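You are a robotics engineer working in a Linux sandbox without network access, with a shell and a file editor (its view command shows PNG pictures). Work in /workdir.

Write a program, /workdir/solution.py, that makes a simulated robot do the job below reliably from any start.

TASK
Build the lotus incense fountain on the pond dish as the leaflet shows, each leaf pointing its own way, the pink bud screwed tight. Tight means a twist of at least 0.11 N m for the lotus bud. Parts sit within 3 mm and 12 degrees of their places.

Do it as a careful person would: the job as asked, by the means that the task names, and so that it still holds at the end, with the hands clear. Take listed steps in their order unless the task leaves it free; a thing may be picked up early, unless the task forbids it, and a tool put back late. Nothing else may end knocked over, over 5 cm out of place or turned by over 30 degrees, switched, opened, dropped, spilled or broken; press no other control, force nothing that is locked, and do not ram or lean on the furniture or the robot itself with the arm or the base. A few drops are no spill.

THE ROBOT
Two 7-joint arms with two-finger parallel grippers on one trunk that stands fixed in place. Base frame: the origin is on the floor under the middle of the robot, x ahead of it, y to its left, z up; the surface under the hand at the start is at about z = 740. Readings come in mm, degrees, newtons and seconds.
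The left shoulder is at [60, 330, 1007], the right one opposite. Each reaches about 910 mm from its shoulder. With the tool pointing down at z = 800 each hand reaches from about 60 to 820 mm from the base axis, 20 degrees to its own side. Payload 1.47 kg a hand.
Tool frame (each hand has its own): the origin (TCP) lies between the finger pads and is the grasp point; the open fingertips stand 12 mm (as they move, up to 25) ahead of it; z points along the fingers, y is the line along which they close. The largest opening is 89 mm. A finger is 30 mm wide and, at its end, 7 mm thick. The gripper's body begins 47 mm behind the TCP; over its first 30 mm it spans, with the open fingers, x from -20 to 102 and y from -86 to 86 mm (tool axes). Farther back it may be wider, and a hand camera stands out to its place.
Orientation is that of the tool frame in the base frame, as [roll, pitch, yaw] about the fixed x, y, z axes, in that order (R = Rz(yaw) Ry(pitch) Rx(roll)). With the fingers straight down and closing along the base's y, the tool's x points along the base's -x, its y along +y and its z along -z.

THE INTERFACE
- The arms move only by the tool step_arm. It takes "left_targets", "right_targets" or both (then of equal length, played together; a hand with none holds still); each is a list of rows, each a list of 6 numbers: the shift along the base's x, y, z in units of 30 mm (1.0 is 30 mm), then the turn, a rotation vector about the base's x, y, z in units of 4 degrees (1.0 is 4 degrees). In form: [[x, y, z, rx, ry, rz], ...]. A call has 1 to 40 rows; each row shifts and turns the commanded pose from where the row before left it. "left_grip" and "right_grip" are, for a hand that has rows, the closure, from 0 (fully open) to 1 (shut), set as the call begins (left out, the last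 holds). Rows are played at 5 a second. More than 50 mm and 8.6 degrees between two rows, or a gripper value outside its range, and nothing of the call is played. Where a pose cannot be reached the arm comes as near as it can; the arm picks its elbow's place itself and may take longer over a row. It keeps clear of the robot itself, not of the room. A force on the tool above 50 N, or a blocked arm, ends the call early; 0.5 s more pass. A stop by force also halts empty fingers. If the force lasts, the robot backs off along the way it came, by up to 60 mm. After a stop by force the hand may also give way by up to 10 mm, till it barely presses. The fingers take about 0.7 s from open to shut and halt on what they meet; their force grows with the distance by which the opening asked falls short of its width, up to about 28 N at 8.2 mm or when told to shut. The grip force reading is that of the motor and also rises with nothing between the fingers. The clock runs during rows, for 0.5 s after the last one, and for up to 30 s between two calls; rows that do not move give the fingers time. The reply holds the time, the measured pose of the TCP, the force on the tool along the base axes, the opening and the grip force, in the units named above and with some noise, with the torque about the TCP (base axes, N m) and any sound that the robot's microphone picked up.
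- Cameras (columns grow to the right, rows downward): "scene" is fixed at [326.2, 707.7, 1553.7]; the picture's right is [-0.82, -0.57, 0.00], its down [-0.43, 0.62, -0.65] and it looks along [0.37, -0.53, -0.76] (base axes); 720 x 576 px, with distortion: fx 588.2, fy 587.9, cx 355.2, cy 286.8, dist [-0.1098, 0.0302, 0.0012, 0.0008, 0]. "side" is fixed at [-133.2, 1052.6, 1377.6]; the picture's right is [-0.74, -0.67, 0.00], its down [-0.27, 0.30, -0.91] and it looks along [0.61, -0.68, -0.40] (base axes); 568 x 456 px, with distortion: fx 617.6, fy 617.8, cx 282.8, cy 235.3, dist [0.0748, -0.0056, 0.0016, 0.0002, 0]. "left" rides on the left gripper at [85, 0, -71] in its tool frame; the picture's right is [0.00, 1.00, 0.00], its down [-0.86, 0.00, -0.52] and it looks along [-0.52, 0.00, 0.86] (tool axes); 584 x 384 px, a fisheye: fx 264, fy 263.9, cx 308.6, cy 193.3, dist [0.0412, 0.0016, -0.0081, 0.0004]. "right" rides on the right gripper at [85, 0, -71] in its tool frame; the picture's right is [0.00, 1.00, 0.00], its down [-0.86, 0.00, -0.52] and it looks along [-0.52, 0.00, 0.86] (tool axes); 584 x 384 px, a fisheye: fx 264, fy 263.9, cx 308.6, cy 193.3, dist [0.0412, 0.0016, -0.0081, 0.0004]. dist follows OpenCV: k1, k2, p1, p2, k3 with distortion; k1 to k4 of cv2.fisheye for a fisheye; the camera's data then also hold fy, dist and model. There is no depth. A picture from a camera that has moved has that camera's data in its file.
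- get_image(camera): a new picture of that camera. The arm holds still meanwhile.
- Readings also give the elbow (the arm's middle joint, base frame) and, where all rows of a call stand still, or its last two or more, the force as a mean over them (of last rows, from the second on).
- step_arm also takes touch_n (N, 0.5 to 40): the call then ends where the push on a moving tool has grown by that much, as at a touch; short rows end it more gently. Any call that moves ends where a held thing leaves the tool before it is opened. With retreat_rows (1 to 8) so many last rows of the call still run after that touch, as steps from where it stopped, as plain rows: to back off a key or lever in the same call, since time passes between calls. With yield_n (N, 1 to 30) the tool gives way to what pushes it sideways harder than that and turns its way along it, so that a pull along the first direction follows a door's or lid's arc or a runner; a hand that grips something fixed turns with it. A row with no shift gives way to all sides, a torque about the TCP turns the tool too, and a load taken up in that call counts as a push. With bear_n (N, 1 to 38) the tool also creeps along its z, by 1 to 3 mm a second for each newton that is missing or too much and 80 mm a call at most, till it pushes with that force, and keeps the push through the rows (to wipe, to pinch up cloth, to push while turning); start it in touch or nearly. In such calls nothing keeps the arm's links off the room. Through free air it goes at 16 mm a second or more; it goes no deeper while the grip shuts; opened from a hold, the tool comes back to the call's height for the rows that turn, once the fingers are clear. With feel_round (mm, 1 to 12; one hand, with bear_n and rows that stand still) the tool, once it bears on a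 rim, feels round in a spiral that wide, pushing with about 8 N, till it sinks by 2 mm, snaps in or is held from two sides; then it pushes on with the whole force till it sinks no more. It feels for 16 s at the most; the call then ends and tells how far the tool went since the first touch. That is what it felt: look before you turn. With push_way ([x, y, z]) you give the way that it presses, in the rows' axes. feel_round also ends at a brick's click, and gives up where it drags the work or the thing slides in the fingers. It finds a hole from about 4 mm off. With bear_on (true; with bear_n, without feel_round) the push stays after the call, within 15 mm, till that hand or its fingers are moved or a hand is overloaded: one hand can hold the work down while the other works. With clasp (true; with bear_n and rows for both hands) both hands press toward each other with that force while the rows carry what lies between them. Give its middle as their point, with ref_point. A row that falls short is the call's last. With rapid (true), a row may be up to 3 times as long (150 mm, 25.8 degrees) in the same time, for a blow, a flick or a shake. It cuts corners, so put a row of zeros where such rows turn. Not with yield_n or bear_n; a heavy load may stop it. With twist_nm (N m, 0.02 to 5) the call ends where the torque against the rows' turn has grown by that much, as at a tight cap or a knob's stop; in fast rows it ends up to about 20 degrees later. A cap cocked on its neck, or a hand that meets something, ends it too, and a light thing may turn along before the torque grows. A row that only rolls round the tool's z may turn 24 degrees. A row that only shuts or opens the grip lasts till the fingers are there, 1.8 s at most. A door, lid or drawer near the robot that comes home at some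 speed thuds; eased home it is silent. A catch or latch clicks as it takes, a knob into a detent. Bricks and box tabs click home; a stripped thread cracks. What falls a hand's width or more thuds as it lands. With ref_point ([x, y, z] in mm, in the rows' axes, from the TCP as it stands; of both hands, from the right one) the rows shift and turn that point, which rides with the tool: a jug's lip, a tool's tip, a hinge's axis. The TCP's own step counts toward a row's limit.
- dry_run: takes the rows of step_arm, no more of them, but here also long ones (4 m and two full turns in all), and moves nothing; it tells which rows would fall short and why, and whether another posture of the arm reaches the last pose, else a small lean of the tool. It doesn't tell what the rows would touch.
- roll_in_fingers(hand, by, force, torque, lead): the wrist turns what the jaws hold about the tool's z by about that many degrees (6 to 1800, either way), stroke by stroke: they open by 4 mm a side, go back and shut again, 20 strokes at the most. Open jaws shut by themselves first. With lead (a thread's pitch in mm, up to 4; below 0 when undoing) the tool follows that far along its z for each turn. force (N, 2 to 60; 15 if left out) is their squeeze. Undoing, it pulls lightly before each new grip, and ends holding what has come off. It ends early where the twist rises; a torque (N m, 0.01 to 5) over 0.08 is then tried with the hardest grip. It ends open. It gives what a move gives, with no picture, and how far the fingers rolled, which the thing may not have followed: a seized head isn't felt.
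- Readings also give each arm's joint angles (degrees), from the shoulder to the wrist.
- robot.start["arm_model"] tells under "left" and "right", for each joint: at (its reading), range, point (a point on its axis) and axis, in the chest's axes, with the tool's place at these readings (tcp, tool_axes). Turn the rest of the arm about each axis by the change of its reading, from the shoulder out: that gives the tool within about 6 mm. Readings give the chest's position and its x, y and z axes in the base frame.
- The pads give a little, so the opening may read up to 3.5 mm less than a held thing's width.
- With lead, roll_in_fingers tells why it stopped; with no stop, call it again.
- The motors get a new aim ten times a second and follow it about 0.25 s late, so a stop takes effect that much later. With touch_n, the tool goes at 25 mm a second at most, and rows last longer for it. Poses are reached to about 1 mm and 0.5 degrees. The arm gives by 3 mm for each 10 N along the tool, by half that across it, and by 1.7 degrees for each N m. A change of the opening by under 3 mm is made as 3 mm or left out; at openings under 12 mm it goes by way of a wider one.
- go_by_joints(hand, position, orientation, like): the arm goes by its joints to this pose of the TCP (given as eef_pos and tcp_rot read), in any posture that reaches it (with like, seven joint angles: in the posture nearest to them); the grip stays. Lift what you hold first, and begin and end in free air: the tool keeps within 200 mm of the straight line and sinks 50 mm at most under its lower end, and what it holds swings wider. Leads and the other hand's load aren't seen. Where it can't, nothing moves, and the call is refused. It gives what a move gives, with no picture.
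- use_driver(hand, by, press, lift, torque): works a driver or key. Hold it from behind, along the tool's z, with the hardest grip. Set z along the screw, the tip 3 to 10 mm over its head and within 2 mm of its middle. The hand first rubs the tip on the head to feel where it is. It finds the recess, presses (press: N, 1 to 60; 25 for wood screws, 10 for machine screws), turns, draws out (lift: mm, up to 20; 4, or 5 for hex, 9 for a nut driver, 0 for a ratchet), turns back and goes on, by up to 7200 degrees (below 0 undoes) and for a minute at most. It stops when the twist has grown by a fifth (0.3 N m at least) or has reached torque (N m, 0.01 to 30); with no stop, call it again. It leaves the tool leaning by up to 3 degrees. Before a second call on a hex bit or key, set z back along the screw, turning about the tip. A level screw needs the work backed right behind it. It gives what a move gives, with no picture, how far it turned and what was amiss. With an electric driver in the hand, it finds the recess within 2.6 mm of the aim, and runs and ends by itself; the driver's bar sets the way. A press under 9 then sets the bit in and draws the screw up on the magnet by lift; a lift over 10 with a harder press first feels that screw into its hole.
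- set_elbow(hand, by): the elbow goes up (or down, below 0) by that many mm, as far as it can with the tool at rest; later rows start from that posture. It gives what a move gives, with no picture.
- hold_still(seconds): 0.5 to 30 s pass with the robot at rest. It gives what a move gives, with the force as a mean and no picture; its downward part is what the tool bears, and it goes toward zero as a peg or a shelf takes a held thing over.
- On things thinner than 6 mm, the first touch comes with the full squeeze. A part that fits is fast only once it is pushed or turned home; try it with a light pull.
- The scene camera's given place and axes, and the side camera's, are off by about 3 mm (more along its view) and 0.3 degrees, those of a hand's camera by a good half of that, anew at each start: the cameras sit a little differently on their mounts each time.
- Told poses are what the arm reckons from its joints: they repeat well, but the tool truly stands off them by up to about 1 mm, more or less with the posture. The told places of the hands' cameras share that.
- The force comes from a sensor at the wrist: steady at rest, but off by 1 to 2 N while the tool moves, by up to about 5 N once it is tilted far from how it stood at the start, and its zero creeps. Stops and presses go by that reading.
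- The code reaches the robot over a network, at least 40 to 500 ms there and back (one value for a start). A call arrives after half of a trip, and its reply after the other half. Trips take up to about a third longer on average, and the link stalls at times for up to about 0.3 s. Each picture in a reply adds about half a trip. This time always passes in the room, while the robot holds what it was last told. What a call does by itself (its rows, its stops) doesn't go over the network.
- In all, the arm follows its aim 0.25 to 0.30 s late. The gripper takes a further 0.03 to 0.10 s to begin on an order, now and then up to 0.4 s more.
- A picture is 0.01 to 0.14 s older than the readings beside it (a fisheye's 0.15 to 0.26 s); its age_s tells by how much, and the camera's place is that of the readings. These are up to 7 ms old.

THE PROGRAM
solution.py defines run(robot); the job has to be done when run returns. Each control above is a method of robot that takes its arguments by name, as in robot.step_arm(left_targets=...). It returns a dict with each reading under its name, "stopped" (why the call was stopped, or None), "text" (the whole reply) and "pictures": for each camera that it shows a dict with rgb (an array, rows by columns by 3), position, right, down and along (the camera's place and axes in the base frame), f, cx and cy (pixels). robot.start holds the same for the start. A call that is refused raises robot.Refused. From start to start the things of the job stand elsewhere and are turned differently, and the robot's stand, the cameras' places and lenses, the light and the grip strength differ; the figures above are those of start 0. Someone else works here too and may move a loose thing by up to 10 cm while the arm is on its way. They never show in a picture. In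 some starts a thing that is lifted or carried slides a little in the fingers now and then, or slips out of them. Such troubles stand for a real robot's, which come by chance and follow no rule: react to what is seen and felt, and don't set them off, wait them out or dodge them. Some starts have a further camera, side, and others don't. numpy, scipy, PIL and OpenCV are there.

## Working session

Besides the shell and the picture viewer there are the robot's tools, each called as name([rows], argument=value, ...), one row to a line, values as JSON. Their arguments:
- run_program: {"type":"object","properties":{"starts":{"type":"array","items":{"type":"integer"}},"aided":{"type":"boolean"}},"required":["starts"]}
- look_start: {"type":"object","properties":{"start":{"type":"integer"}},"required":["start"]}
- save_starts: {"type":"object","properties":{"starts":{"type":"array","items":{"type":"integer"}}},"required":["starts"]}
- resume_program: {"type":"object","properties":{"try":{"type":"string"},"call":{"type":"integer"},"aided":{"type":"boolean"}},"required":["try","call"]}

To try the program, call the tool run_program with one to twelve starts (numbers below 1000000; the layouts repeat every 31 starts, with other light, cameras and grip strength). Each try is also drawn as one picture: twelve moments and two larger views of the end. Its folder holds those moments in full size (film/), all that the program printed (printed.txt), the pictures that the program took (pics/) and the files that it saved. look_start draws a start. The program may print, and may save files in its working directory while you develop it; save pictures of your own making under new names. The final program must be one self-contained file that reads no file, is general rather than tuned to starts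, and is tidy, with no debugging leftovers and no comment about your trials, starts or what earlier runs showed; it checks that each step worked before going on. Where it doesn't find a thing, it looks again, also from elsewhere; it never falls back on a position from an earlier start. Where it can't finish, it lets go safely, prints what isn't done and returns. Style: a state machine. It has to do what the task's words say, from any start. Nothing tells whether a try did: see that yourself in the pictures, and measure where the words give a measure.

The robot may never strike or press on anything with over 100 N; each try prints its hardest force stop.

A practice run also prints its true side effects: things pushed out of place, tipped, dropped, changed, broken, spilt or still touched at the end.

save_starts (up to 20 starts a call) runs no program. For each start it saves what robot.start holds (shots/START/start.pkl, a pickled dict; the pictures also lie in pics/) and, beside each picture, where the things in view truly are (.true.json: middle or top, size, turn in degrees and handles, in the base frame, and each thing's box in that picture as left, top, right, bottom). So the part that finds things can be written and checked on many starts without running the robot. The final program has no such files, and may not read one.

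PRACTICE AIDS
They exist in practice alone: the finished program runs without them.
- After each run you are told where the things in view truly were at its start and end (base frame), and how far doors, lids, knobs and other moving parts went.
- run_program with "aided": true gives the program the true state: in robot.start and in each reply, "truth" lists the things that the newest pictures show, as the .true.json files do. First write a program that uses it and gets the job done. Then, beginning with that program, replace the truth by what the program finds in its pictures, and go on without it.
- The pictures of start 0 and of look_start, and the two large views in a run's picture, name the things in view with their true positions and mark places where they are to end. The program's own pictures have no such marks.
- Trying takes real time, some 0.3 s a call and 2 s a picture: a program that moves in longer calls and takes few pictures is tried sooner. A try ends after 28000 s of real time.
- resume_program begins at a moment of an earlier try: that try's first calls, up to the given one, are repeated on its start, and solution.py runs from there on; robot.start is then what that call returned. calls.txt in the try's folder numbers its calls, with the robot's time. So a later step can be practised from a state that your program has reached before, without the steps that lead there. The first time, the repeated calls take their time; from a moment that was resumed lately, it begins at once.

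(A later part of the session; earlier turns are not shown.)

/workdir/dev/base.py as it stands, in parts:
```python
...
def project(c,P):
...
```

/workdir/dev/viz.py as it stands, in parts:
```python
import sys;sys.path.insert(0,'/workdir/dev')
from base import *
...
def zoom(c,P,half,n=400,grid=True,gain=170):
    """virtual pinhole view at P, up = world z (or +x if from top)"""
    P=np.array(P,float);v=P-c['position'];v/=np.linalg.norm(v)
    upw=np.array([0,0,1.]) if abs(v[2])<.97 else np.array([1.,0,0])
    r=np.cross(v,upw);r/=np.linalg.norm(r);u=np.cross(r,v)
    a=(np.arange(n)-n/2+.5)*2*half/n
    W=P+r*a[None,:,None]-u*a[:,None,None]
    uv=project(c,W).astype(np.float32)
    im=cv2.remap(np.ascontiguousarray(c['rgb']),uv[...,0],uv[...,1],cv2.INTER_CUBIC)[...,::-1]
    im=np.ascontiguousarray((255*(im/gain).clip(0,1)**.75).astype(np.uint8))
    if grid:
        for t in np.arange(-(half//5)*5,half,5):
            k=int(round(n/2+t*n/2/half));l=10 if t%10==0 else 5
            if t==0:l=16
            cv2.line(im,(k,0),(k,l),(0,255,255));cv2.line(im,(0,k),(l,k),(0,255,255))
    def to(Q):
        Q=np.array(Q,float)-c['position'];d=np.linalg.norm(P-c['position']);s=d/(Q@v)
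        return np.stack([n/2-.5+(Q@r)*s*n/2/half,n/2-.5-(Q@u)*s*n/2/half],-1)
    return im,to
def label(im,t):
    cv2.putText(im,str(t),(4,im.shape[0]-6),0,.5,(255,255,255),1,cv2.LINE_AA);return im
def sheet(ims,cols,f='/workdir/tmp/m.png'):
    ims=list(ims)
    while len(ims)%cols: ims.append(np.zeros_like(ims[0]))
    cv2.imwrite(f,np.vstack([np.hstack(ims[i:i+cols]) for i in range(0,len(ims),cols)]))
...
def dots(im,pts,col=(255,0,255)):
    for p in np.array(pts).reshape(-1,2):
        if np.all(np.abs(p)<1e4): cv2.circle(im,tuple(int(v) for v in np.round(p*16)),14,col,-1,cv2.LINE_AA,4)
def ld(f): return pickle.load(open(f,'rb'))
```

View /workdir/tmp/m.png

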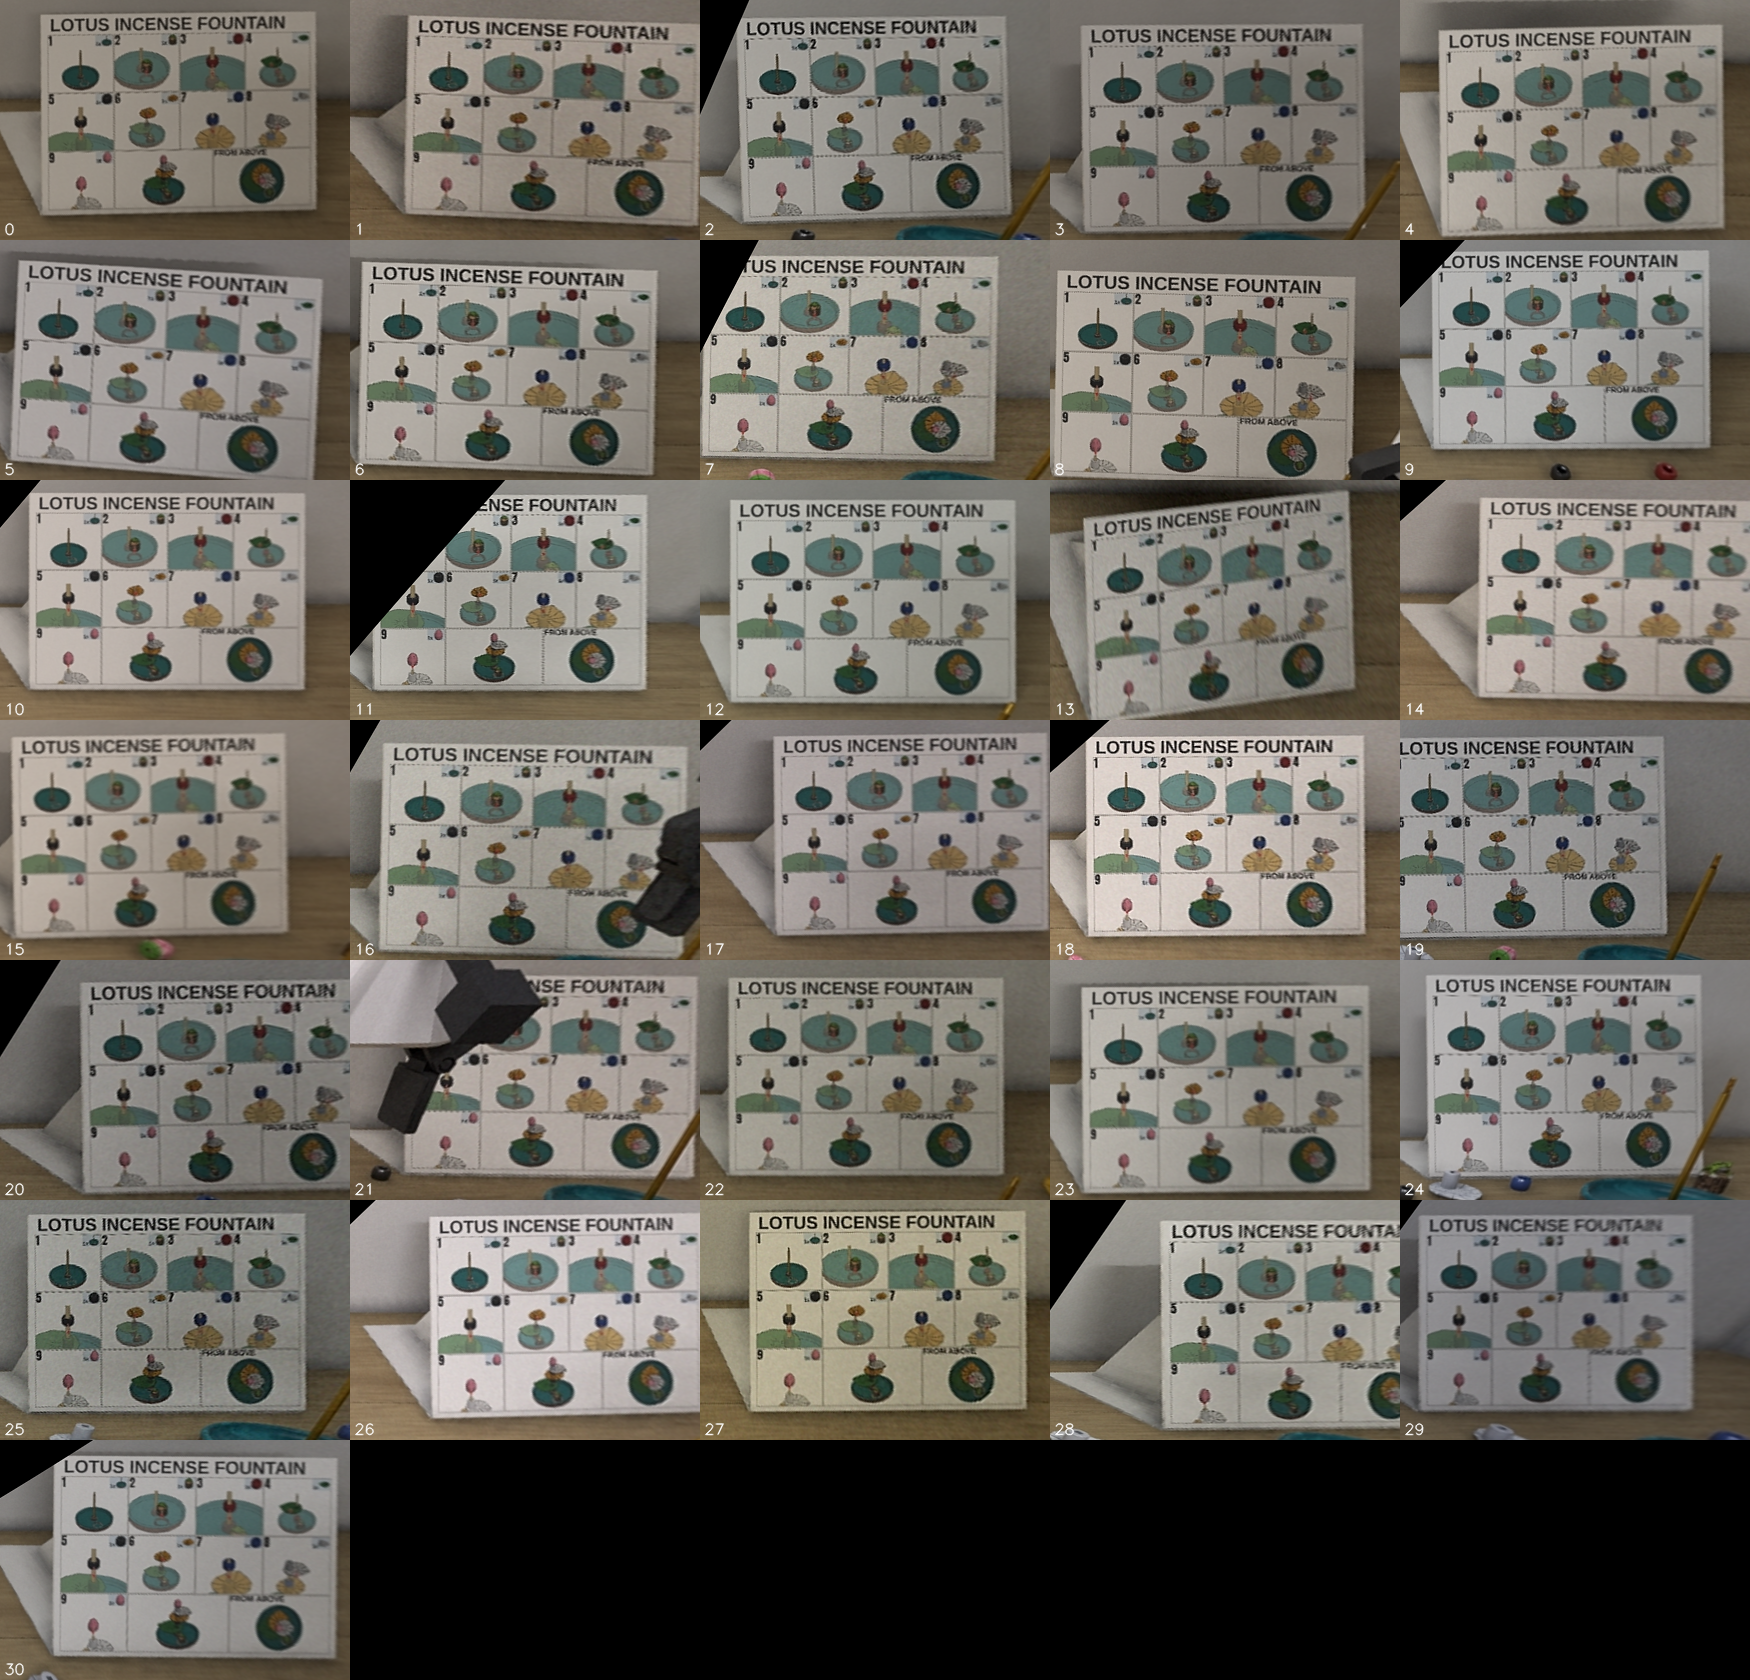

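View /workdir/tmp/m2.png

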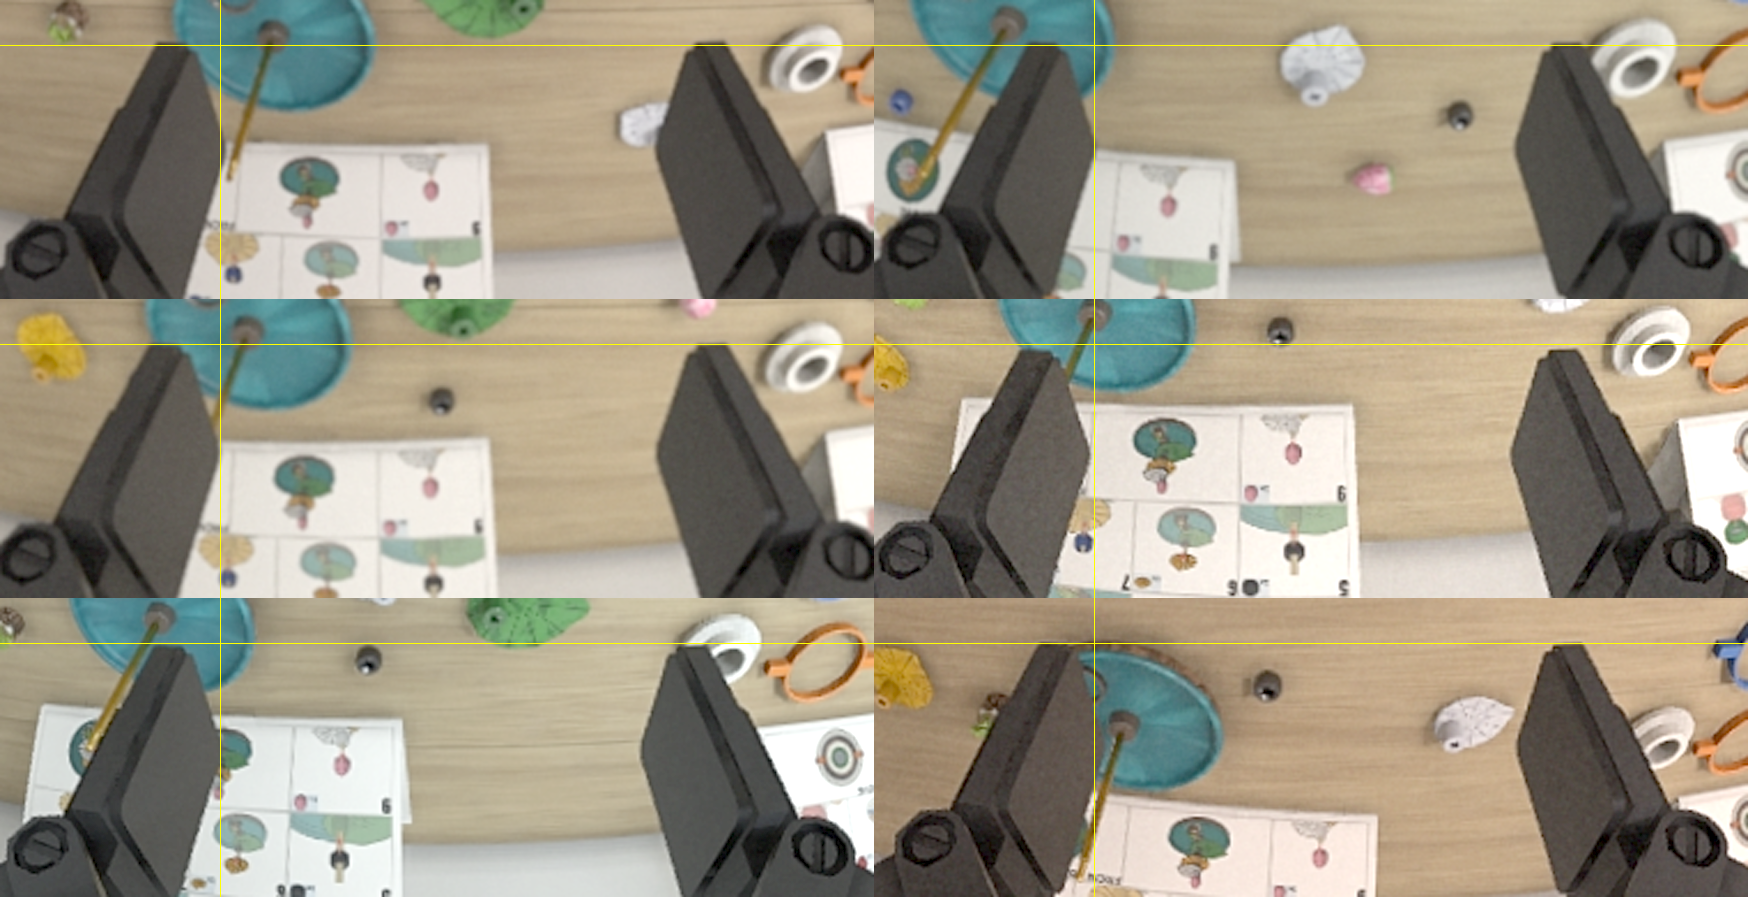

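```bash
cd /workdir; cat >> dev/viz.py <<'E'
def truth(s):
    T={}
    for f in glob.glob(f'/workdir/shots/{s}/pics/*.true.json'):
        for t in json.load(open(f))['things']: T[t['name']]=t
    return T
E
cat > /tmp/a.py <<'E'
import sys;sys.path.insert(0,'dev')
from viz import *
from collections import defaultdict
S=defaultdict(list)
def feat(x):
    l=np.log(x+6.);return np.stack([l[...,0]-l[...,1],l[...,2]-l[...,1],l.mean(-1)],-1)
for s in range(31):
    st=ld(f'shots/{s}/start.pkl')
    for cam in('left','right','scene'):
        c=st['pictures'][cam];F=feat(c['rgb'].astype(np.float32))
        def samp(W):
            uv=project(c,W).astype(np.float32)
            v=cv2.remap(F,uv[None,:,0],uv[None,:,1],cv2.INTER_NEAREST,borderValue=(np.nan,)*3)[0];return v[~np.isnan(v[:,0])]
        g=np.array([[x,y,740] for x in range(380,620,10) for y in range(-300,300,10)])
        tb=samp(g);t=np.median(tb,0);S['table '+cam].append(t[None]);S['tablepx'].append(tb-t)
        for th in json.load(open(f'shots/{s}/pics/000_{cam}.true.json'))['things']:
            P=np.array(th['centre']);n=th['name']
            if cam=='scene' or project(c,P)[1]>225 or abs(project(c,P)[0]-308)>200: continue
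            r={'leaf':22,'bead':6,'bud':7,'frog':4,'dish':50}.get(n.split()[-1],0)
            if not r: continue
            if 'frog' in n:P[2]+=14
            if 'dish' in n:P[2]=752
            if 'leaf' in n:P[2]=746
            a=np.linspace(0,6.28,20);W=P+np.c_[np.cos(a),np.sin(a),0*a]*r
            S[n].append(samp(W)-t)
for k,v in S.items():
    v=np.concatenate(v);print(f'{k:18s}',len(v),*[np.percentile(v[:,i],[2,10,50,90,98]) for i in range(3)])
E
python3 /tmp/a.py
```

```text
table left         31 [0.08 0.1  0.14 0.18 0.23] [-0.33 -0.32 -0.28 -0.25 -0.2 ] [4.36 4.4  4.55 4.77 4.81]
tablepx            133406 [-0.85 -0.14  0.    0.02  0.11] [-0.43 -0.04  0.    0.05  0.35] [-0.81 -0.34  0.    0.21  0.33]
red bead           520 [0.4  0.51 0.73 1.1  1.49] [-0.11  0.06  0.2   0.26  0.32] [-2.26 -1.78 -0.68 -0.41 -0.33]
green lotus leaf   760 [-0.86 -0.72 -0.66 -0.57 -0.5 ] [-0.57 -0.43 -0.34 -0.23 -0.14] [-1.08 -0.65 -0.33 -0.15 -0.05]
black bead         420 [-0.18 -0.13 -0.08 -0.01  0.05] [0.   0.09 0.21 0.28 0.33] [-2.61 -2.15 -0.93 -0.52 -0.41]
yellow lotus leaf  560 [0.12 0.13 0.16 0.21 0.26] [-2.12 -1.62 -1.22 -0.91 -0.72] [-1.03 -0.65 -0.33 -0.14 -0.05]
blue bead          600 [-0.66 -0.5  -0.36 -0.26 -0.14] [0.54 0.65 0.75 0.94 1.23] [-2.23 -1.53 -0.48 -0.25 -0.09]
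lotus bud          470 [0.07 0.13 0.23 0.35 0.4 ] [0.23 0.32 0.38 0.43 0.46] [-0.14  0.02  0.43  0.67  0.77]
table right        31 [0.07 0.11 0.14 0.18 0.23] [-0.33 -0.31 -0.28 -0.25 -0.19] [4.4  4.48 4.57 4.73 4.86]
table scene        31 [0.07 0.12 0.15 0.18 0.19] [-0.36 -0.33 -0.29 -0.22 -0.21] [4.34 4.36 4.47 4.62 4.76]
pond frog          520 [-0.4  -0.38 -0.34 -0.3  -0.26] [-1.07 -0.73 -0.58 -0.4  -0.26] [-0.83 -0.54 -0.19  0.04  0.19]
white lotus leaf   300 [-0.17 -0.16 -0.15 -0.14 -0.11] [0.25 0.28 0.3  0.32 0.34] [-0.31  0.12  0.53  0.73  0.84]
pond dish          20 [-1.04 -1.03 -0.9  -0.5  -0.37] [0.06 0.33 0.35 0.38 0.39] [-0.89 -0.65 -0.39 -0.22 -0.21]
```

```bash
cd /workdir; mkdir -p src; cat > src/10_geom.py <<'E'
# ---------------------------------------------------------------- geometry

X, Y, Z = np.eye(3)
TOOL_DOWN = np.diag([-1.0, 1.0, -1.0])


def unit(v):
    v = np.asarray(v, float)
    return v / (np.linalg.norm(v, axis=-1, keepdims=True) + 1e-12)


def norm(v):
    return np.linalg.norm(v, axis=-1)


def wrap(degrees):
    return (degrees + 180.0) % 360.0 - 180.0


def bearing(v):
    return math.degrees(math.atan2(v[1], v[0]))


def angle_between(a, b):
    return math.degrees(math.acos(np.clip(unit(a) @ unit(b), -1.0, 1.0)))


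def turn(vector):
    """Rotation matrix of a rotation vector in degrees."""
    return Rotation.from_rotvec(vector, degrees=True).as_matrix()


def turn_vector(matrix):
    return Rotation.from_matrix(matrix).as_rotvec(degrees=True)


def turn_onto(a, b):
    """The shortest rotation that takes direction a to direction b."""
    return turn(unit(np.cross(a, b)) * angle_between(a, b))


def attitude(heading, lean):
    """Tool axes with the camera facing `heading`; a positive lean lowers the camera."""
    return turn(Z * heading) @ turn(-Y * lean) @ TOOL_DOWN


def circle(radius, z=0.0, count=48, centre=(0.0, 0.0)):
    a = np.arange(count) * 2 * np.pi / count
    return np.c_[centre[0] + radius * np.cos(a), centre[1] + radius * np.sin(a), np.full(count, z)]


def ramp(value, zero, one):
    return np.clip((value - zero) / (one - zero), 0.0, 1.0)


class Pose:
    """A rigid transform; `a @ b` chains two, `a(points)` maps points."""

    def __init__(self, p=(0.0, 0.0, 0.0), R=np.eye(3)):
        self.p, self.R = np.array(p, float), np.array(R, float)

    def __call__(self, points):
        return np.asarray(points, float) @ self.R.T + self.p

    def __matmul__(self, other):
        return Pose(self(other.p), self.R @ other.R)

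    @staticmethod
    def upright(p, yaw=0.0):
        return Pose(p, turn(Z * yaw))

    @property
    def inverse(self):
        return Pose(-self.R.T @ self.p, self.R.T)

    @property
    def axis(self):
        return self.R[:, 2]

    @property
    def yaw(self):
        return bearing(self.R[:, 0])

    def shifted(self, by):
        return Pose(self.p + by, self.R)

    def turned(self, vector, about):
        R = turn(vector)
        return Pose(R @ (self.p - about) + about, R @ self.R)


E
cat > src/20_view.py <<'E'
# ---------------------------------------------------------------- pictures

def log_colour(rgb):
    """Log red/green, log blue/green and log brightness."""
    c = np.log(np.maximum(rgb, 0.0) + 6.0)
    return np.stack([c[..., 0] - c[..., 1], c[..., 2] - c[..., 1], c.mean(-1)], -1)


class View:
    """One picture with its lens and its camera's pose; colours are read relative to the table's."""

    def __init__(self, picture, tool=None, gap=None, mount=Pose(), wood=None):
        self.rgb = np.asarray(picture["rgb"], np.float32)
        self.focal = np.array([picture["f"], picture.get("fy", picture["f"])], float)
        self.centre = np.array([picture["cx"], picture["cy"]], float)
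        self.dist = np.array(picture.get("dist", np.zeros(5)), float)
        self.fisheye = picture.get("model") == "fisheye"
        u, _, vt = np.linalg.svd(np.array([picture[k] for k in ("right", "down", "along")], float).T)
        self.camera = Pose(picture["position"], u @ vt)
        self.tool, self.gap = tool, gap
        if tool is not None:
            self.camera = self.camera @ mount
        self.wood = self.table_colour() if wood is None else wood

    def table_colour(self):
        grid = np.mgrid[380:720:12, -350:350:12, TABLE:TABLE + 1].reshape(3, -1).T
        uv = self.project(grid)
        return np.median(log_colour(self.sample(uv[self.shows(uv)])), axis=0)

    def project(self, points):
        q = (np.asarray(points, float) - self.camera.p) @ self.camera.R
        k = self.dist
        if self.fisheye:
            r = np.hypot(q[..., 0], q[..., 1]) + 1e-9
            t = np.minimum(np.arctan2(r, q[..., 2]), 1.6)
            s = t * t
            flat = q[..., :2] * (t * (1 + s * (k[0] + s * (k[1] + s * (k[2] + s * k[3])))) / r)[..., None]
        else:
            a, b = np.moveaxis(np.clip(q[..., :2] / np.maximum(q[..., 2:], 1.0), -1.2, 1.2), -1, 0)
            s = a * a + b * b
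            gain = 1 + s * (k[0] + s * (k[1] + s * k[4]))
            flat = np.stack([a * gain + 2 * k[2] * a * b + k[3] * (s + 2 * a * a),
                             b * gain + 2 * k[3] * a * b + k[2] * (s + 2 * b * b)], -1)
        return flat * self.focal + self.centre

    def sample(self, uv, image=None):
        image = self.rgb if image is None else image
        grid = np.asarray(uv, np.float32).reshape(len(uv), -1, 2)
        values = cv2.remap(image, grid, None, cv2.INTER_LINEAR, borderMode=cv2.BORDER_REPLICATE)
        return values.reshape(uv.shape[:-1] + image.shape[2:])

    def colours(self, uv):
        return log_colour(self.sample(uv)) - self.wood

    def shows(self, uv):
        rows, columns = self.rgb.shape[:2]
        inside = (uv > 2).all(-1) & (uv[..., 0] < columns - 3) & (uv[..., 1] < rows - 3)
        if self.fisheye:
            inside &= (norm((uv - self.centre) / self.focal) < 1.05) & (uv[..., 1] < 0.9 * rows)
        return inside

    def hull(self, points):
        """Outline of a convex solid in the picture: corner indices and their pixels."""
        uv = self.project(points)
        corners = cv2.convexHull(uv.astype(np.float32), returnPoints=False)[:, 0]
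        return corners, uv[corners]

    def covers(self, points, uv, margin=2.0):
        """Which pixels lie within the outline of the convex solid spanned by the points."""
        _, outline = self.hull(points)
        side = np.roll(outline, -1, 0) - outline
        outward = unit(np.c_[side[:, 1], -side[:, 0]])
        return (uv @ outward.T - (outline * outward).sum(1)).max(-1) < margin

    def behind_fingers(self, uv):
        hidden = np.zeros(uv.shape[:-1], bool)
        if self.tool is not None:
            for block in finger_blocks(self.gap):
                hidden |= self.covers(self.tool(block), uv)
        return hidden


# ---------------------------------------------------------------- fitting shapes to edges

Edges = namedtuple("Edges", "points normals hue")
Fit = namedtuple("Fit", "pose x support")


def solid_edges(view, pose, cloud, hue, spacing=2.5):
    """Points of a convex solid, in its own frame, that lie on its outline in the picture."""
    corners, uv = view.hull(pose(cloud))
    side = np.roll(uv, -1, 0) - uv
    run = np.r_[0, np.cumsum(norm(side))]
    count = int(np.clip(run[-1] / spacing, 12, 160))
    at = (np.arange(count) + 0.5) * run[-1] / count
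    i = np.searchsorted(run, at) - 1
    share = ((at - run[i]) / norm(side[i]))[:, None]
    points = cloud[corners[i]] * (1 - share) + cloud[np.roll(corners, -1)[i]] * share
    return Edges(points, unit(np.c_[side[i, 1], -side[i, 0]]), hue)


def curve_edges(view, pose, points, outward, hue, rounding=0.0):
    """Edge along a row of points; `rounding` is the radius with which the edge is rounded."""
    sight = unit(points - pose.inverse(view.camera.p))
    across = unit(np.cross(np.gradient(points, axis=0), sight))
    across *= np.sign((across * outward).sum(1))[:, None]
    points = points + rounding * across
    return Edges(points, unit(view.project(pose(points + 0.1 * across)) - view.project(pose(points))), hue)


def keep(edges, which):
    return Edges(edges.points[which], edges.normals[which], edges.hue)


def edge_strength(view, uv, edges, offsets):
    """How much each place along the normals looks like the border of a patch of that hue."""
    rgb = view.sample(uv[:, None] + edges.normals[:, None] * offsets[:, None])
    slope = gaussian_filter1d(rgb, 1.6, axis=1, order=1, mode="nearest")
    colour = log_colour(gaussian_filter1d(rgb, 1.6, axis=1, mode="nearest")) - view.wood
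    grey = slope.mean(-1, keepdims=True)
    strength = norm(grey + 2.5 * (slope - grey))
    likeness = np.ones_like(strength)
    if edges.hue is not None:
        share = np.pad(edges.hue(*np.moveaxis(colour, -1, 0)), ((0, 0), (4, 4)), mode="edge")
        likeness = (0.15 + 0.85 * share[:, :-8]) * (1.0 - 0.7 * share[:, 8:])
    return strength, likeness


def edge_peaks(strength, offsets):
    """Local maxima of the strength, and their places to a fraction of a pixel."""
    before, here, after = strength[:, :-2], strength[:, 1:-1], strength[:, 2:]
    is_peak = (here > before) & (here >= after)
    is_peak &= here > 0.5 * maximum_filter1d(strength, 13, axis=1)[:, 1:-1]
    shift = np.clip(0.5 * (after - before) / np.maximum(2 * here - before - after, 1e-6), -0.5, 0.5)
    places = offsets[1:-1] + shift * (offsets[1] - offsets[0])
    return np.pad(is_peak, ((0, 0), (1, 1))), np.pad(places, ((0, 0), (1, 1)))


def fit_shape(views, place, shape, spread, reaches=(12, 5, 3)):
    """Finds the parameters x for which `shape`, put at `place(x, view)`, matches the pictures.

    `spread` is the expected size of each parameter. The support is the share of the outline
    that has an edge within a pixel or so.
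    """
    spread = np.asarray(spread, float)
    x = np.zeros(len(spread))
    trials = np.random.default_rng(0).normal(size=(1500, len(x))) * np.linspace(0, 1.4, 1500)[:, None]
    support = 0.0
    for reach in reaches:
        offsets = np.arange(-reach - 2, reach + 2.1, 0.5)
        slopes, scores, peaks, places = [], [], [], []
        for view in views:
            pose = place(x * spread, view)
            nudged = [place((x + 0.01 * e) * spread, view) for e in np.eye(len(x))]
            for edges in shape(view, pose):
                edges = keep(edges, view.shows(view.project(pose(edges.points))))
                if len(edges.points) == 0:
                    continue
                uv = view.project(pose(edges.points))
                moved = np.stack([view.project(p(edges.points)) - uv for p in nudged], 1)
                strength, likeness = edge_strength(view, uv, edges, offsets)
                is_peak, place_of_peak = edge_peaks(strength, offsets)
                slopes.append(100 * (moved * edges.normals[:, None]).sum(-1))
                scores.append(likeness * strength ** 2 / (strength ** 2 + 25.0))
                peaks.append(is_peak)
                places.append(place_of_peak)
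        if sum(map(len, slopes)) < 10:
            return Fit(place(x * spread, views[0]), x * spread, 0.0)
        slopes, scores, peaks, places = map(np.concatenate, (slopes, scores, peaks, places))
        rows = np.arange(len(slopes))
        step = np.zeros(len(x))
        if reach > 6:
            blurred = maximum_filter1d(scores, 5, axis=1)
            blurred[:, [0, -1]] = 0.0
            for scale in (1.0, 0.35):
                tried = step + scale * trials
                columns = np.clip(np.rint((tried @ slopes.T - offsets[0]) * 2), 0, len(offsets) - 1)
                merit = blurred[rows, columns.astype(int)].mean(1) - 0.004 * ((x + tried) ** 2).sum(1)
                step = tried[merit.argmax()]
        for width in (2.5, 1.8, 1.3, 1.0) if reach > 3 else (1.2, 0.9, 0.7, 0.7):
            miss = places - (slopes @ step)[:, None]
            votes = peaks * scores * np.exp(-0.5 * (miss / width) ** 2)
            best = votes.argmax(1)
            weight = votes[rows, best]
            step = np.linalg.solve(slopes.T * weight @ slopes + 0.5 * np.eye(len(x)),
                                   slopes.T @ (weight * places[rows, best]) - 0.5 * x)
        x = x + step
        support = float(np.mean((np.abs(miss[rows, best]) < 1.3) & ((peaks * scores)[rows, best] > 0.16)))
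    return Fit(place(x * spread, views[0]), x * spread, support)


E
cat > src/00_head.py <<'E'
"""Builds the lotus incense fountain on its pond dish."""
import math
from collections import namedtuple

import cv2
import numpy as np
from scipy.ndimage import gaussian_filter1d, maximum_filter1d
from scipy.spatial.transform import Rotation

E
cat > dev/lib.py <<'E'
import sys,glob;sys.path.insert(0,'/workdir/dev')
from viz import zoom,label,sheet,poly,dots,ld,truth,json,os,pickle
for f in sorted(glob.glob('/workdir/src/*.py')): exec(compile(open(f).read(),f,'exec'))
def vzoom(v,P,half,n=400,gain=170):
    c=dict(position=v.camera.p,right=v.camera.R[:,0],down=v.camera.R[:,1],along=v.camera.R[:,2],f=v.focal[0],fy=v.focal[1],cx=v.centre[0],cy=v.centre[1],dist=v.dist,model='fisheye' if v.fisheye else 'radial',rgb=v.rgb)
    return zoom(c,P,half,n,gain=gain)
def show(v,pose,shape,P,half,n=400,txt=''):
    im,to=vzoom(v,P,half,n)
    for e in shape(v,pose):
        if len(e.points): dots(im,to(pose(e.points)))
    return label(im,txt)
def resid(v,pose,e,reach=3):
    off=np.arange(-reach-2,reach+2.1,.5);uv=v.project(pose(e.points))
    s,l=edge_strength(v,uv,e,off);pk,pl=edge_peaks(s,off)
    vt=pk*l*s**2/(s**2+25)*np.exp(-.5*(pl/(reach*.6))**2);b=vt.argmax(1);r=np.arange(len(b))
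    return pl[r,b],vt[r,b]*v.shows(uv),uv+e.normals*pl[r,b][:,None]
E
cat > /tmp/a.py <<'E'
import sys;sys.path.insert(0,'dev')
import lib
from lib import *
lib.TABLE=740
M=[];views=[]
for s in range(31):
    st=ld(f'shots/{s}/start.pkl')
    for h in('left','right'):
        tool=Pose(st[h+'_eef_pos'],Rotation.from_euler('xyz',st[h+'_tcp_rot'],degrees=True).as_matrix())
        v=View(st['pictures'][h],tool,st[h+'_finger_gap']);m=tool.inverse@v.camera;M.append(np.r_[m.p,m.R.T.ravel()]);views.append(v)
M=np.array(M);np.set_printoptions(precision=4);print(M.mean(0),M.std(0),{v.gap for v in views});np.set_printoptions(precision=2)
dark=lambda a,b,l: ramp(l,-0.3,-0.7)
def segs(g):
    return [((11,g,12),(-11,g,12),(0,-1,1)),((-15,g,8),(-15,g,-20),(-1,-1,0)),((14.2,g+2,11.2),(14.2,g+5,11.2),(1,0,1)),((15,g+6.5,9),(15,g+6.5,3),(1,1,0))]
def shape(v,pose):
    out=[]
    for sg in(1,-1):
        for (a,b,o),n in zip(segs(v.gap/2),(12,14,6,6)):
            k=np.array([1,sg,1]);out.append(curve_edges(v,pose,np.linspace(a,b,n)*k,np.array(o)*k,dark))
    return out
Xs=[];R=[];ims=[]
for v in views:
    f=fit_shape([v],lambda x,v:(v.tool@Pose(x[:3])).turned(x[3:],v.camera.p),shape,[1.5]*3+[.2]*3)
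    Xs.append(np.r_[f.x,f.support]);R.append(np.concatenate([resid(v,f.pose,e)[0] for e in shape(v,f.pose)]))
    if len(ims)<4:
        for sg in(1,-1):ims.append(show(v,f.pose,shape,v.tool([0,48*sg,-3]),25))
Xs=np.array(Xs);print(Xs.mean(0),Xs.std(0),Xs[:,6].min());print(np.median(R,0).reshape(2,-1),np.std(R,0).mean());sheet(ims,4)
E
python3 /tmp/a.py
```

```text
[ 85.3038  -0.2042 -70.7577   0.0003   1.      -0.0003  -0.856    0.0001  -0.5169  -0.5169   0.0004   0.856 ] [0.2672 0.2325 0.1725 0.0012 0.     0.0009 0.0006 0.0012 0.0009 0.0009 0.0009 0.0006] {88.8, 89.0, 88.7, 88.9}
[ 1.64 -0.38 -1.13 -0.02  0.11 -0.01  0.96] [1.48 0.97 2.02 0.08 0.05 0.09 0.06] 0.6052631578947368
[[-0.22 -0.13 -0.15 -0.14 -0.14 -0.13 -0.14 -0.15 -0.19 -0.16 -0.16 -0.21  0.5   0.5   0.49  0.45  0.46  0.48  0.47  0.49  0.46  0.44  0.43  0.43  0.43  0.44  0.23
   0.22  0.28  0.31  0.3   0.29  0.39  0.47  0.45  0.47  0.45  0.49]
 [-0.25 -0.1  -0.16 -0.15 -0.13 -0.15 -0.17 -0.18 -0.23 -0.21 -0.22 -0.22  0.46  0.46  0.44  0.43  0.47  0.49  0.5   0.51  0.48  0.52  0.54  0.59  0.58  0.6   0.2
   0.23  0.22  0.22  0.23  0.23  0.37  0.44  0.45  0.42  0.4   0.43]] 0.4349053796767278
```

View /workdir/tmp/m.png

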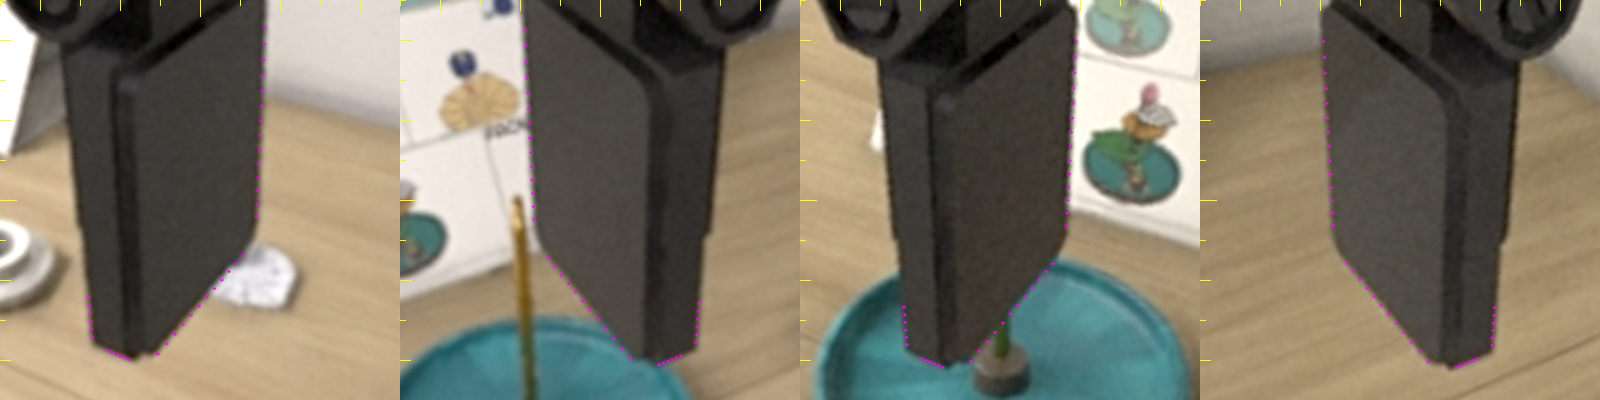

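```bash
cd /workdir; cat > src/05_const.py <<'E'
TABLE = 740.0


E
cat > src/40_kin.py <<'E'
# ---------------------------------------------------------------- the robot's body

FULL_GAP = 89.0
CAMERA = Pose((85.3, -0.2, -70.76), turn(-Y * 31.13) @ turn(Z * 90))


def fingertip(gap):
    """How far the fingertips stand ahead of the TCP at this opening."""
    return math.sqrt(55.0 ** 2 - (gap / 2 - 8.9) ** 2) - 30.5


def finger_blocks(gap):
    """Corners, in the tool frame, of convex blocks that hold the fingers and their links."""
    tip, inner = fingertip(gap), gap / 2
    pad = [(inner, tip), (inner + 7, tip), (inner + 11, tip - 12), (inner + 12, tip - 38), (inner, tip - 38)]
    link = [(inner + 2, tip - 38), (inner + 20, tip - 34), (56 + 0.7 * inner, tip - 62 - 0.4 * inner),
            (50, -85), (13, -60)]
    return [np.array([(x, side * y, z) for x in (-15.0, 15.0) for y, z in outline])
            for outline in (pad, link) for side in (-1, 1)]


def lattice(low, high, spacing=13.0):
    """Points on the surface of a box."""
    axes = [np.linspace(a, b, int(math.ceil(abs(b - a) / spacing)) + 1) for a, b in zip(low, high)]
    points = np.stack(np.meshgrid(*axes, indexing="ij"), -1).reshape(-1, 3)
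    return points[(np.isclose(points, low) | np.isclose(points, high)).any(1)]


def hand_points(gap):
    """Points on the surface of the hand and its camera, in the tool frame."""
    tip, inner = fingertip(gap), gap / 2
    knuckle = np.linspace((0, inner + 18, tip - 36), (0, 56 + 0.7 * inner, tip - 62 - 0.4 * inner), 6)
    finger = np.vstack([lattice((-14.5, inner, tip - 12), (14.5, inner + 7, tip - 0.7), 8),
                        lattice((-15, inner, tip - 38), (15, inner + 12, tip - 12)),
                        knuckle - 9 * X, knuckle + 9 * X])
    return np.vstack([finger, finger * (1, -1, 1),
                      lattice((-26, -52, -90), (26, 52, -50)), lattice((-36, -50, -160), (36, 50, -100), 16),
                      lattice((-54, -16, -117), (-40, 16, -80)), np.linspace((45, 0, -115), (78, 0, -95), 4),
                      CAMERA(lattice((-14, -14, -26), (14, 14, 0)))])


class Chain:
    """Kinematics of one arm, for many poses at once; angles in degrees."""

    def __init__(self, start, side):
        model = start["arm_model"][side]
        chest = Pose(start["chest position"], np.array(start["chest axes"], float).T)
        self.zero = np.array(model["at"], float)
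        self.low, self.high = np.array(model["range"], float).T
        self.points, self.axes = chest(model["point"]), unit(np.array(model["axis"]) @ chest.R.T)
        self.tool = chest @ Pose(model["tcp"], np.array(model["tool_axes"], float).T)
        self.shoulder = self.points[0]

    def forward(self, q):
        """Tool positions, tool axes, and each joint's point and axis."""
        R, shift = np.tile(np.eye(3), (len(q), 1, 1)), np.zeros((len(q), 3))
        points, axes = [], []
        for point, axis, angle in zip(self.points, self.axes, np.radians(q - self.zero).T):
            points.append(R @ point + shift)
            axes.append(R @ axis)
            K = np.cross(np.eye(3), axis)
            R = R @ (np.eye(3) + np.sin(angle)[:, None, None] * K + (1 - np.cos(angle))[:, None, None] * (K @ K))
            shift = points[-1] - R @ point
        return R @ self.tool.p + shift, R @ self.tool.R, np.stack(points, 1), np.stack(axes, 1)

    def first_guess(self, p, R):
        wrist = p - 247 * R[:, :, 2] - self.shoulder
        q = np.tile([0.0, 15, 0, 95, 0, 70, 0], (len(p), 1))
        q[:, 0] = np.degrees(np.arctan2(wrist[:, 1], wrist[:, 0])) * np.sign(self.axes[0, 2])
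        _, now, _, axes = self.forward(q)
        x, z, z_now = R[:, :, 0], R[:, :, 2], now[:, :, 2]
        x = x - (z + z_now) * ((x * z_now).sum(1) / (1 + (z * z_now).sum(1)))[:, None]
        q[:, 6] = np.degrees(np.arctan2((np.cross(now[:, :, 0], x) * axes[:, 6]).sum(1), (now[:, :, 0] * x).sum(1)))
        return q

    def inverse(self, poses):
        """Elbow-up postures for the tool poses, and how awkward each is (infinite if out of reach)."""
        p, R = np.array([t.p for t in poses]), np.array([t.R for t in poses])
        q = self.first_guess(p, R)
        miss = np.ones(len(p))
        for _ in range(25):
            busy = np.flatnonzero(miss > 3e-4)
            if len(busy) == 0:
                break
            at, facing, points, axes = self.forward(q[busy])
            error = np.c_[(p[busy] - at) / 300, Rotation.from_matrix(R[busy] @ facing.transpose(0, 2, 1)).as_rotvec()]
            J = np.concatenate([np.cross(axes, at[:, None] - points) / 300, axes], 2)
            J[:, 2] = 0
            step = np.degrees(J @ np.linalg.solve(J.transpose(0, 2, 1) @ J + 1e-3 * np.eye(6), error[..., None]))[..., 0]
            q[busy] += step * np.minimum(1, 20 / (np.abs(step).max(1, keepdims=True) + 1e-9))
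            q[:, 3], q[:, 6] = np.maximum(q[:, 3], 32), wrap(q[:, 6])
            miss[busy] = norm(error)
        spare = np.minimum(q - self.low, self.high - q).min(1)
        strain = (3 * ramp(q[:, 3], 62, 32) ** 2 + 2 * ramp(q[:, 3], 140, 170) + 2 * ramp(spare, 35, 8)
                  + 2 * ramp(np.abs(q[:, 4]), 55, 130) + ramp(q[:, 5], 15, -10) + ramp(q[:, 5], 110, 150))
        return q, np.where((miss < 2e-3) & (spare > 8), strain, np.inf)

    def links(self, q):
        """Centres of balls of LINK_RADIUS that hold the wrist, the forearm and the elbow."""
        p, R, points, axes = self.forward(q)
        wrist, elbow = points[:, 5], points[:, 3]
        back = axes[:, 4] * np.sign(((elbow - wrist) * axes[:, 4]).sum(1))[:, None]
        return np.stack([p - 205 * R[:, :, 2], p - 255 * R[:, :, 2], elbow]
                        + [wrist + d * back for d in range(0, 341, 48)], 1)


LINK_RADIUS = 62.0


E
cat > src/60_arm.py <<'E'
# ---------------------------------------------------------------- moving an arm

class Setback(Exception):
    """A step did not work out; the state machine recovers and tries again."""


class Arm:
    """One arm, with its last readings and the pose that it is aiming at."""

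    def __init__(self, robot, side):
        self.robot, self.side = robot, side
        self.chain = Chain(robot.start, side)
        self.mount, self.wood = Pose(), None
        self.note(robot.start)
        self.aim = self.pose

    def note(self, reply):
        def read(name):
            return np.array(reply[f"{self.side}_{name}"], float)
        self.pose = Pose(read("eef_pos"), Rotation.from_euler("xyz", read("tcp_rot"), degrees=True).as_matrix())
        self.joints, self.gap = read("joint angles"), float(read("finger_gap"))
        self.force, self.torque = read("force"), read("ft_torque")
        self.reply = reply
        if reply["stopped"]:
            self.aim = self.pose
        return reply["stopped"]

    def play(self, poses, gap=None, **options):
        """Runs through the poses, one a row; returns why the arm stopped early, if it did."""
        if gap is not None:
            options[f"{self.side}_grip"] = float(np.clip(1 - gap / FULL_GAP, 0, 1))
        for first in range(0, len(poses), 40):
            rows = []
            for pose in poses[first:first + 40]:
                rows.append(np.r_[(pose.p - self.aim.p) / 30, turn_vector(pose.R @ self.aim.R.T) / 4].tolist())
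                self.aim = pose
            stopped = self.note(self.robot.step_arm(**{f"{self.side}_targets": rows}, **options))
            if stopped:
                return stopped
        return None

    def line(self, goal, stride=30.0, start=None):
        start = start or self.aim
        shift, swing = goal.p - start.p, turn_vector(goal.R @ start.R.T)
        count = max(1, math.ceil(norm(shift) / stride), math.ceil(norm(swing) / 7.5))
        return [Pose(start.p + shift * s, turn(swing * s) @ start.R) for s in np.arange(1, count + 1) / count]

    def swing(self, pose, joints):
        """Goes by the joints to the pose, in the given posture."""
        angles = Rotation.from_matrix(pose.R).as_euler("xyz", degrees=True)
        reply = self.robot.go_by_joints(hand=self.side, position=pose.p.tolist(), orientation=angles.tolist(),
                                        like=np.asarray(joints).tolist())
        self.aim = pose
        return self.note(reply)


E
cat > dev/e4.py <<'E'
import pickle
def run(robot):
    np.set_printoptions(suppress=True,precision=2,linewidth=170)
    out=open('log.txt','w')
    def pr(*a): print(*a,file=out,flush=True)
    A=Arm(robot,'right')
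    P=Pose((500,-200,950),attitude(70,38));q,c=A.chain.inverse([P])
    A.swing(P,q[0])
    def rep(t,pic=False):
        s=''
        if pic:
            v=View(robot.get_image(camera='right')['pictures']['right'],wood=0);T=v.camera@CAMERA.inverse
            s=('cam',T.p-A.aim.p,turn_vector(T.R@A.aim.R.T))
        pr(t,A.reply['time'],A.pose.p-A.aim.p,turn_vector(A.pose.R@A.aim.R.T),A.force,A.torque,*s)
    rep('swing',1)
    for i in range(4): A.play([A.aim]*2);rep('hold',1)
    for d in ([.3,0,0],[.3,0,0],[0,.3,0],[0,-.6,0],[-1,0,0],[0,0,-1],[0,0,-3]):
        A.play([A.aim.shifted(d)]);rep(d,1)
    for st in (1,4,30):
        A.play(A.line(A.aim.shifted([0,0,-30]),st));rep(('down',st),1);A.play([A.aim]*2);rep('hold',1)
    A.play(A.line(A.aim.shifted([80,40,90]),30));rep('far',1);A.play([A.aim]*2);rep('hold',1);A.play([A.aim]*2);rep('hold',1)
    for i in range(4):
        A.play(A.line(A.aim.shifted([0,0,-10]),1),touch_n=1.5);rep(('touch',A.reply['stopped']))
    r=robot.hold_still(seconds=1);pr(r['text'])
E
cat src/*.py dev/e4.py > solution.py; grep -B2 -A1 refused runs/005_start4/printed.txt | cut -c1-250
```

```text
left t 170.9 aim [643.  206.1 990. ] at [641.3 206.5 982.7] rot err 0.5 F [0.0, 0.0, -0.4] T [0.01, 0.01, -0.01] gap 88.8 0.1 q [  9  48   5  42   0 107  12] None []
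left t 172.6 aim [641.3 206.5 990. ] at [641.4 206.7 990.9] rot err 0.1 F [-0.1, 0.0, -0.2] T [0.02, -0.03, -0.01] gap 88.8 0.0 q [  9  49   5  39   0 110  12] None []
refused it found no way there; nothing moved [  31.06429784   12.17072189    0.          110.55943301 -167.64954137
  -23.58672679  -41.31616345] [376.66389935]
```

run_program(starts=[4], aided=true)

```text
start 4: the program ran to its end; ended at 51 s after 47 calls; force stops 0; side effects: none; picture: runs/006_start4/film.png
truly, at the start (base frame, mm): pond frog middle [636.0, -175.0, 762.0], turned -67.0 degrees; red bead middle [490.0, -124.0, 748.0], turned 162.0 degrees; green lotus leaf middle [605.0, 348.0, 753.0], turned 85.0 degrees; black bead middle [664.0, 206.0, 748.0], turned 106.0 degrees; yellow lotus leaf middle [379.0, -24.0, 753.0], turned 117.0 degrees; blue bead middle [477.0, 5.0, 748.0], turned 59.0 degrees; white lotus leaf middle [560.0, 211.0, 753.0], turned -140.0 degrees; lotus bud middle [389.0, 339.0, 754.0], turned 43.0 degrees; pond dish middle [610.0, 20.0, 828.0], turned -90.0 degrees
truly, at the end (base frame, mm): pond frog middle [636.0, -175.0, 762.0], turned -67.0 degrees; red bead middle [490.0, -124.0, 748.0], turned 162.0 degrees; green lotus leaf middle [605.0, 348.0, 753.0], turned 85.0 degrees; black bead middle [664.0, 206.0, 748.0], turned 106.0 degrees; yellow lotus leaf middle [379.0, -24.0, 753.0], turned 117.0 degrees; blue bead middle [477.0, 5.0, 748.0], turned 59.0 degrees; white lotus leaf middle [560.0, 211.0, 753.0], turned -140.0 degrees; lotus bud middle [389.0, 339.0, 754.0], turned 43.0 degrees; pond dish middle [610.0, 20.0, 828.0], turned -90.0 degrees; leaflet middle [849.0, 25.0, 873.0], turned -89.0 degrees
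```

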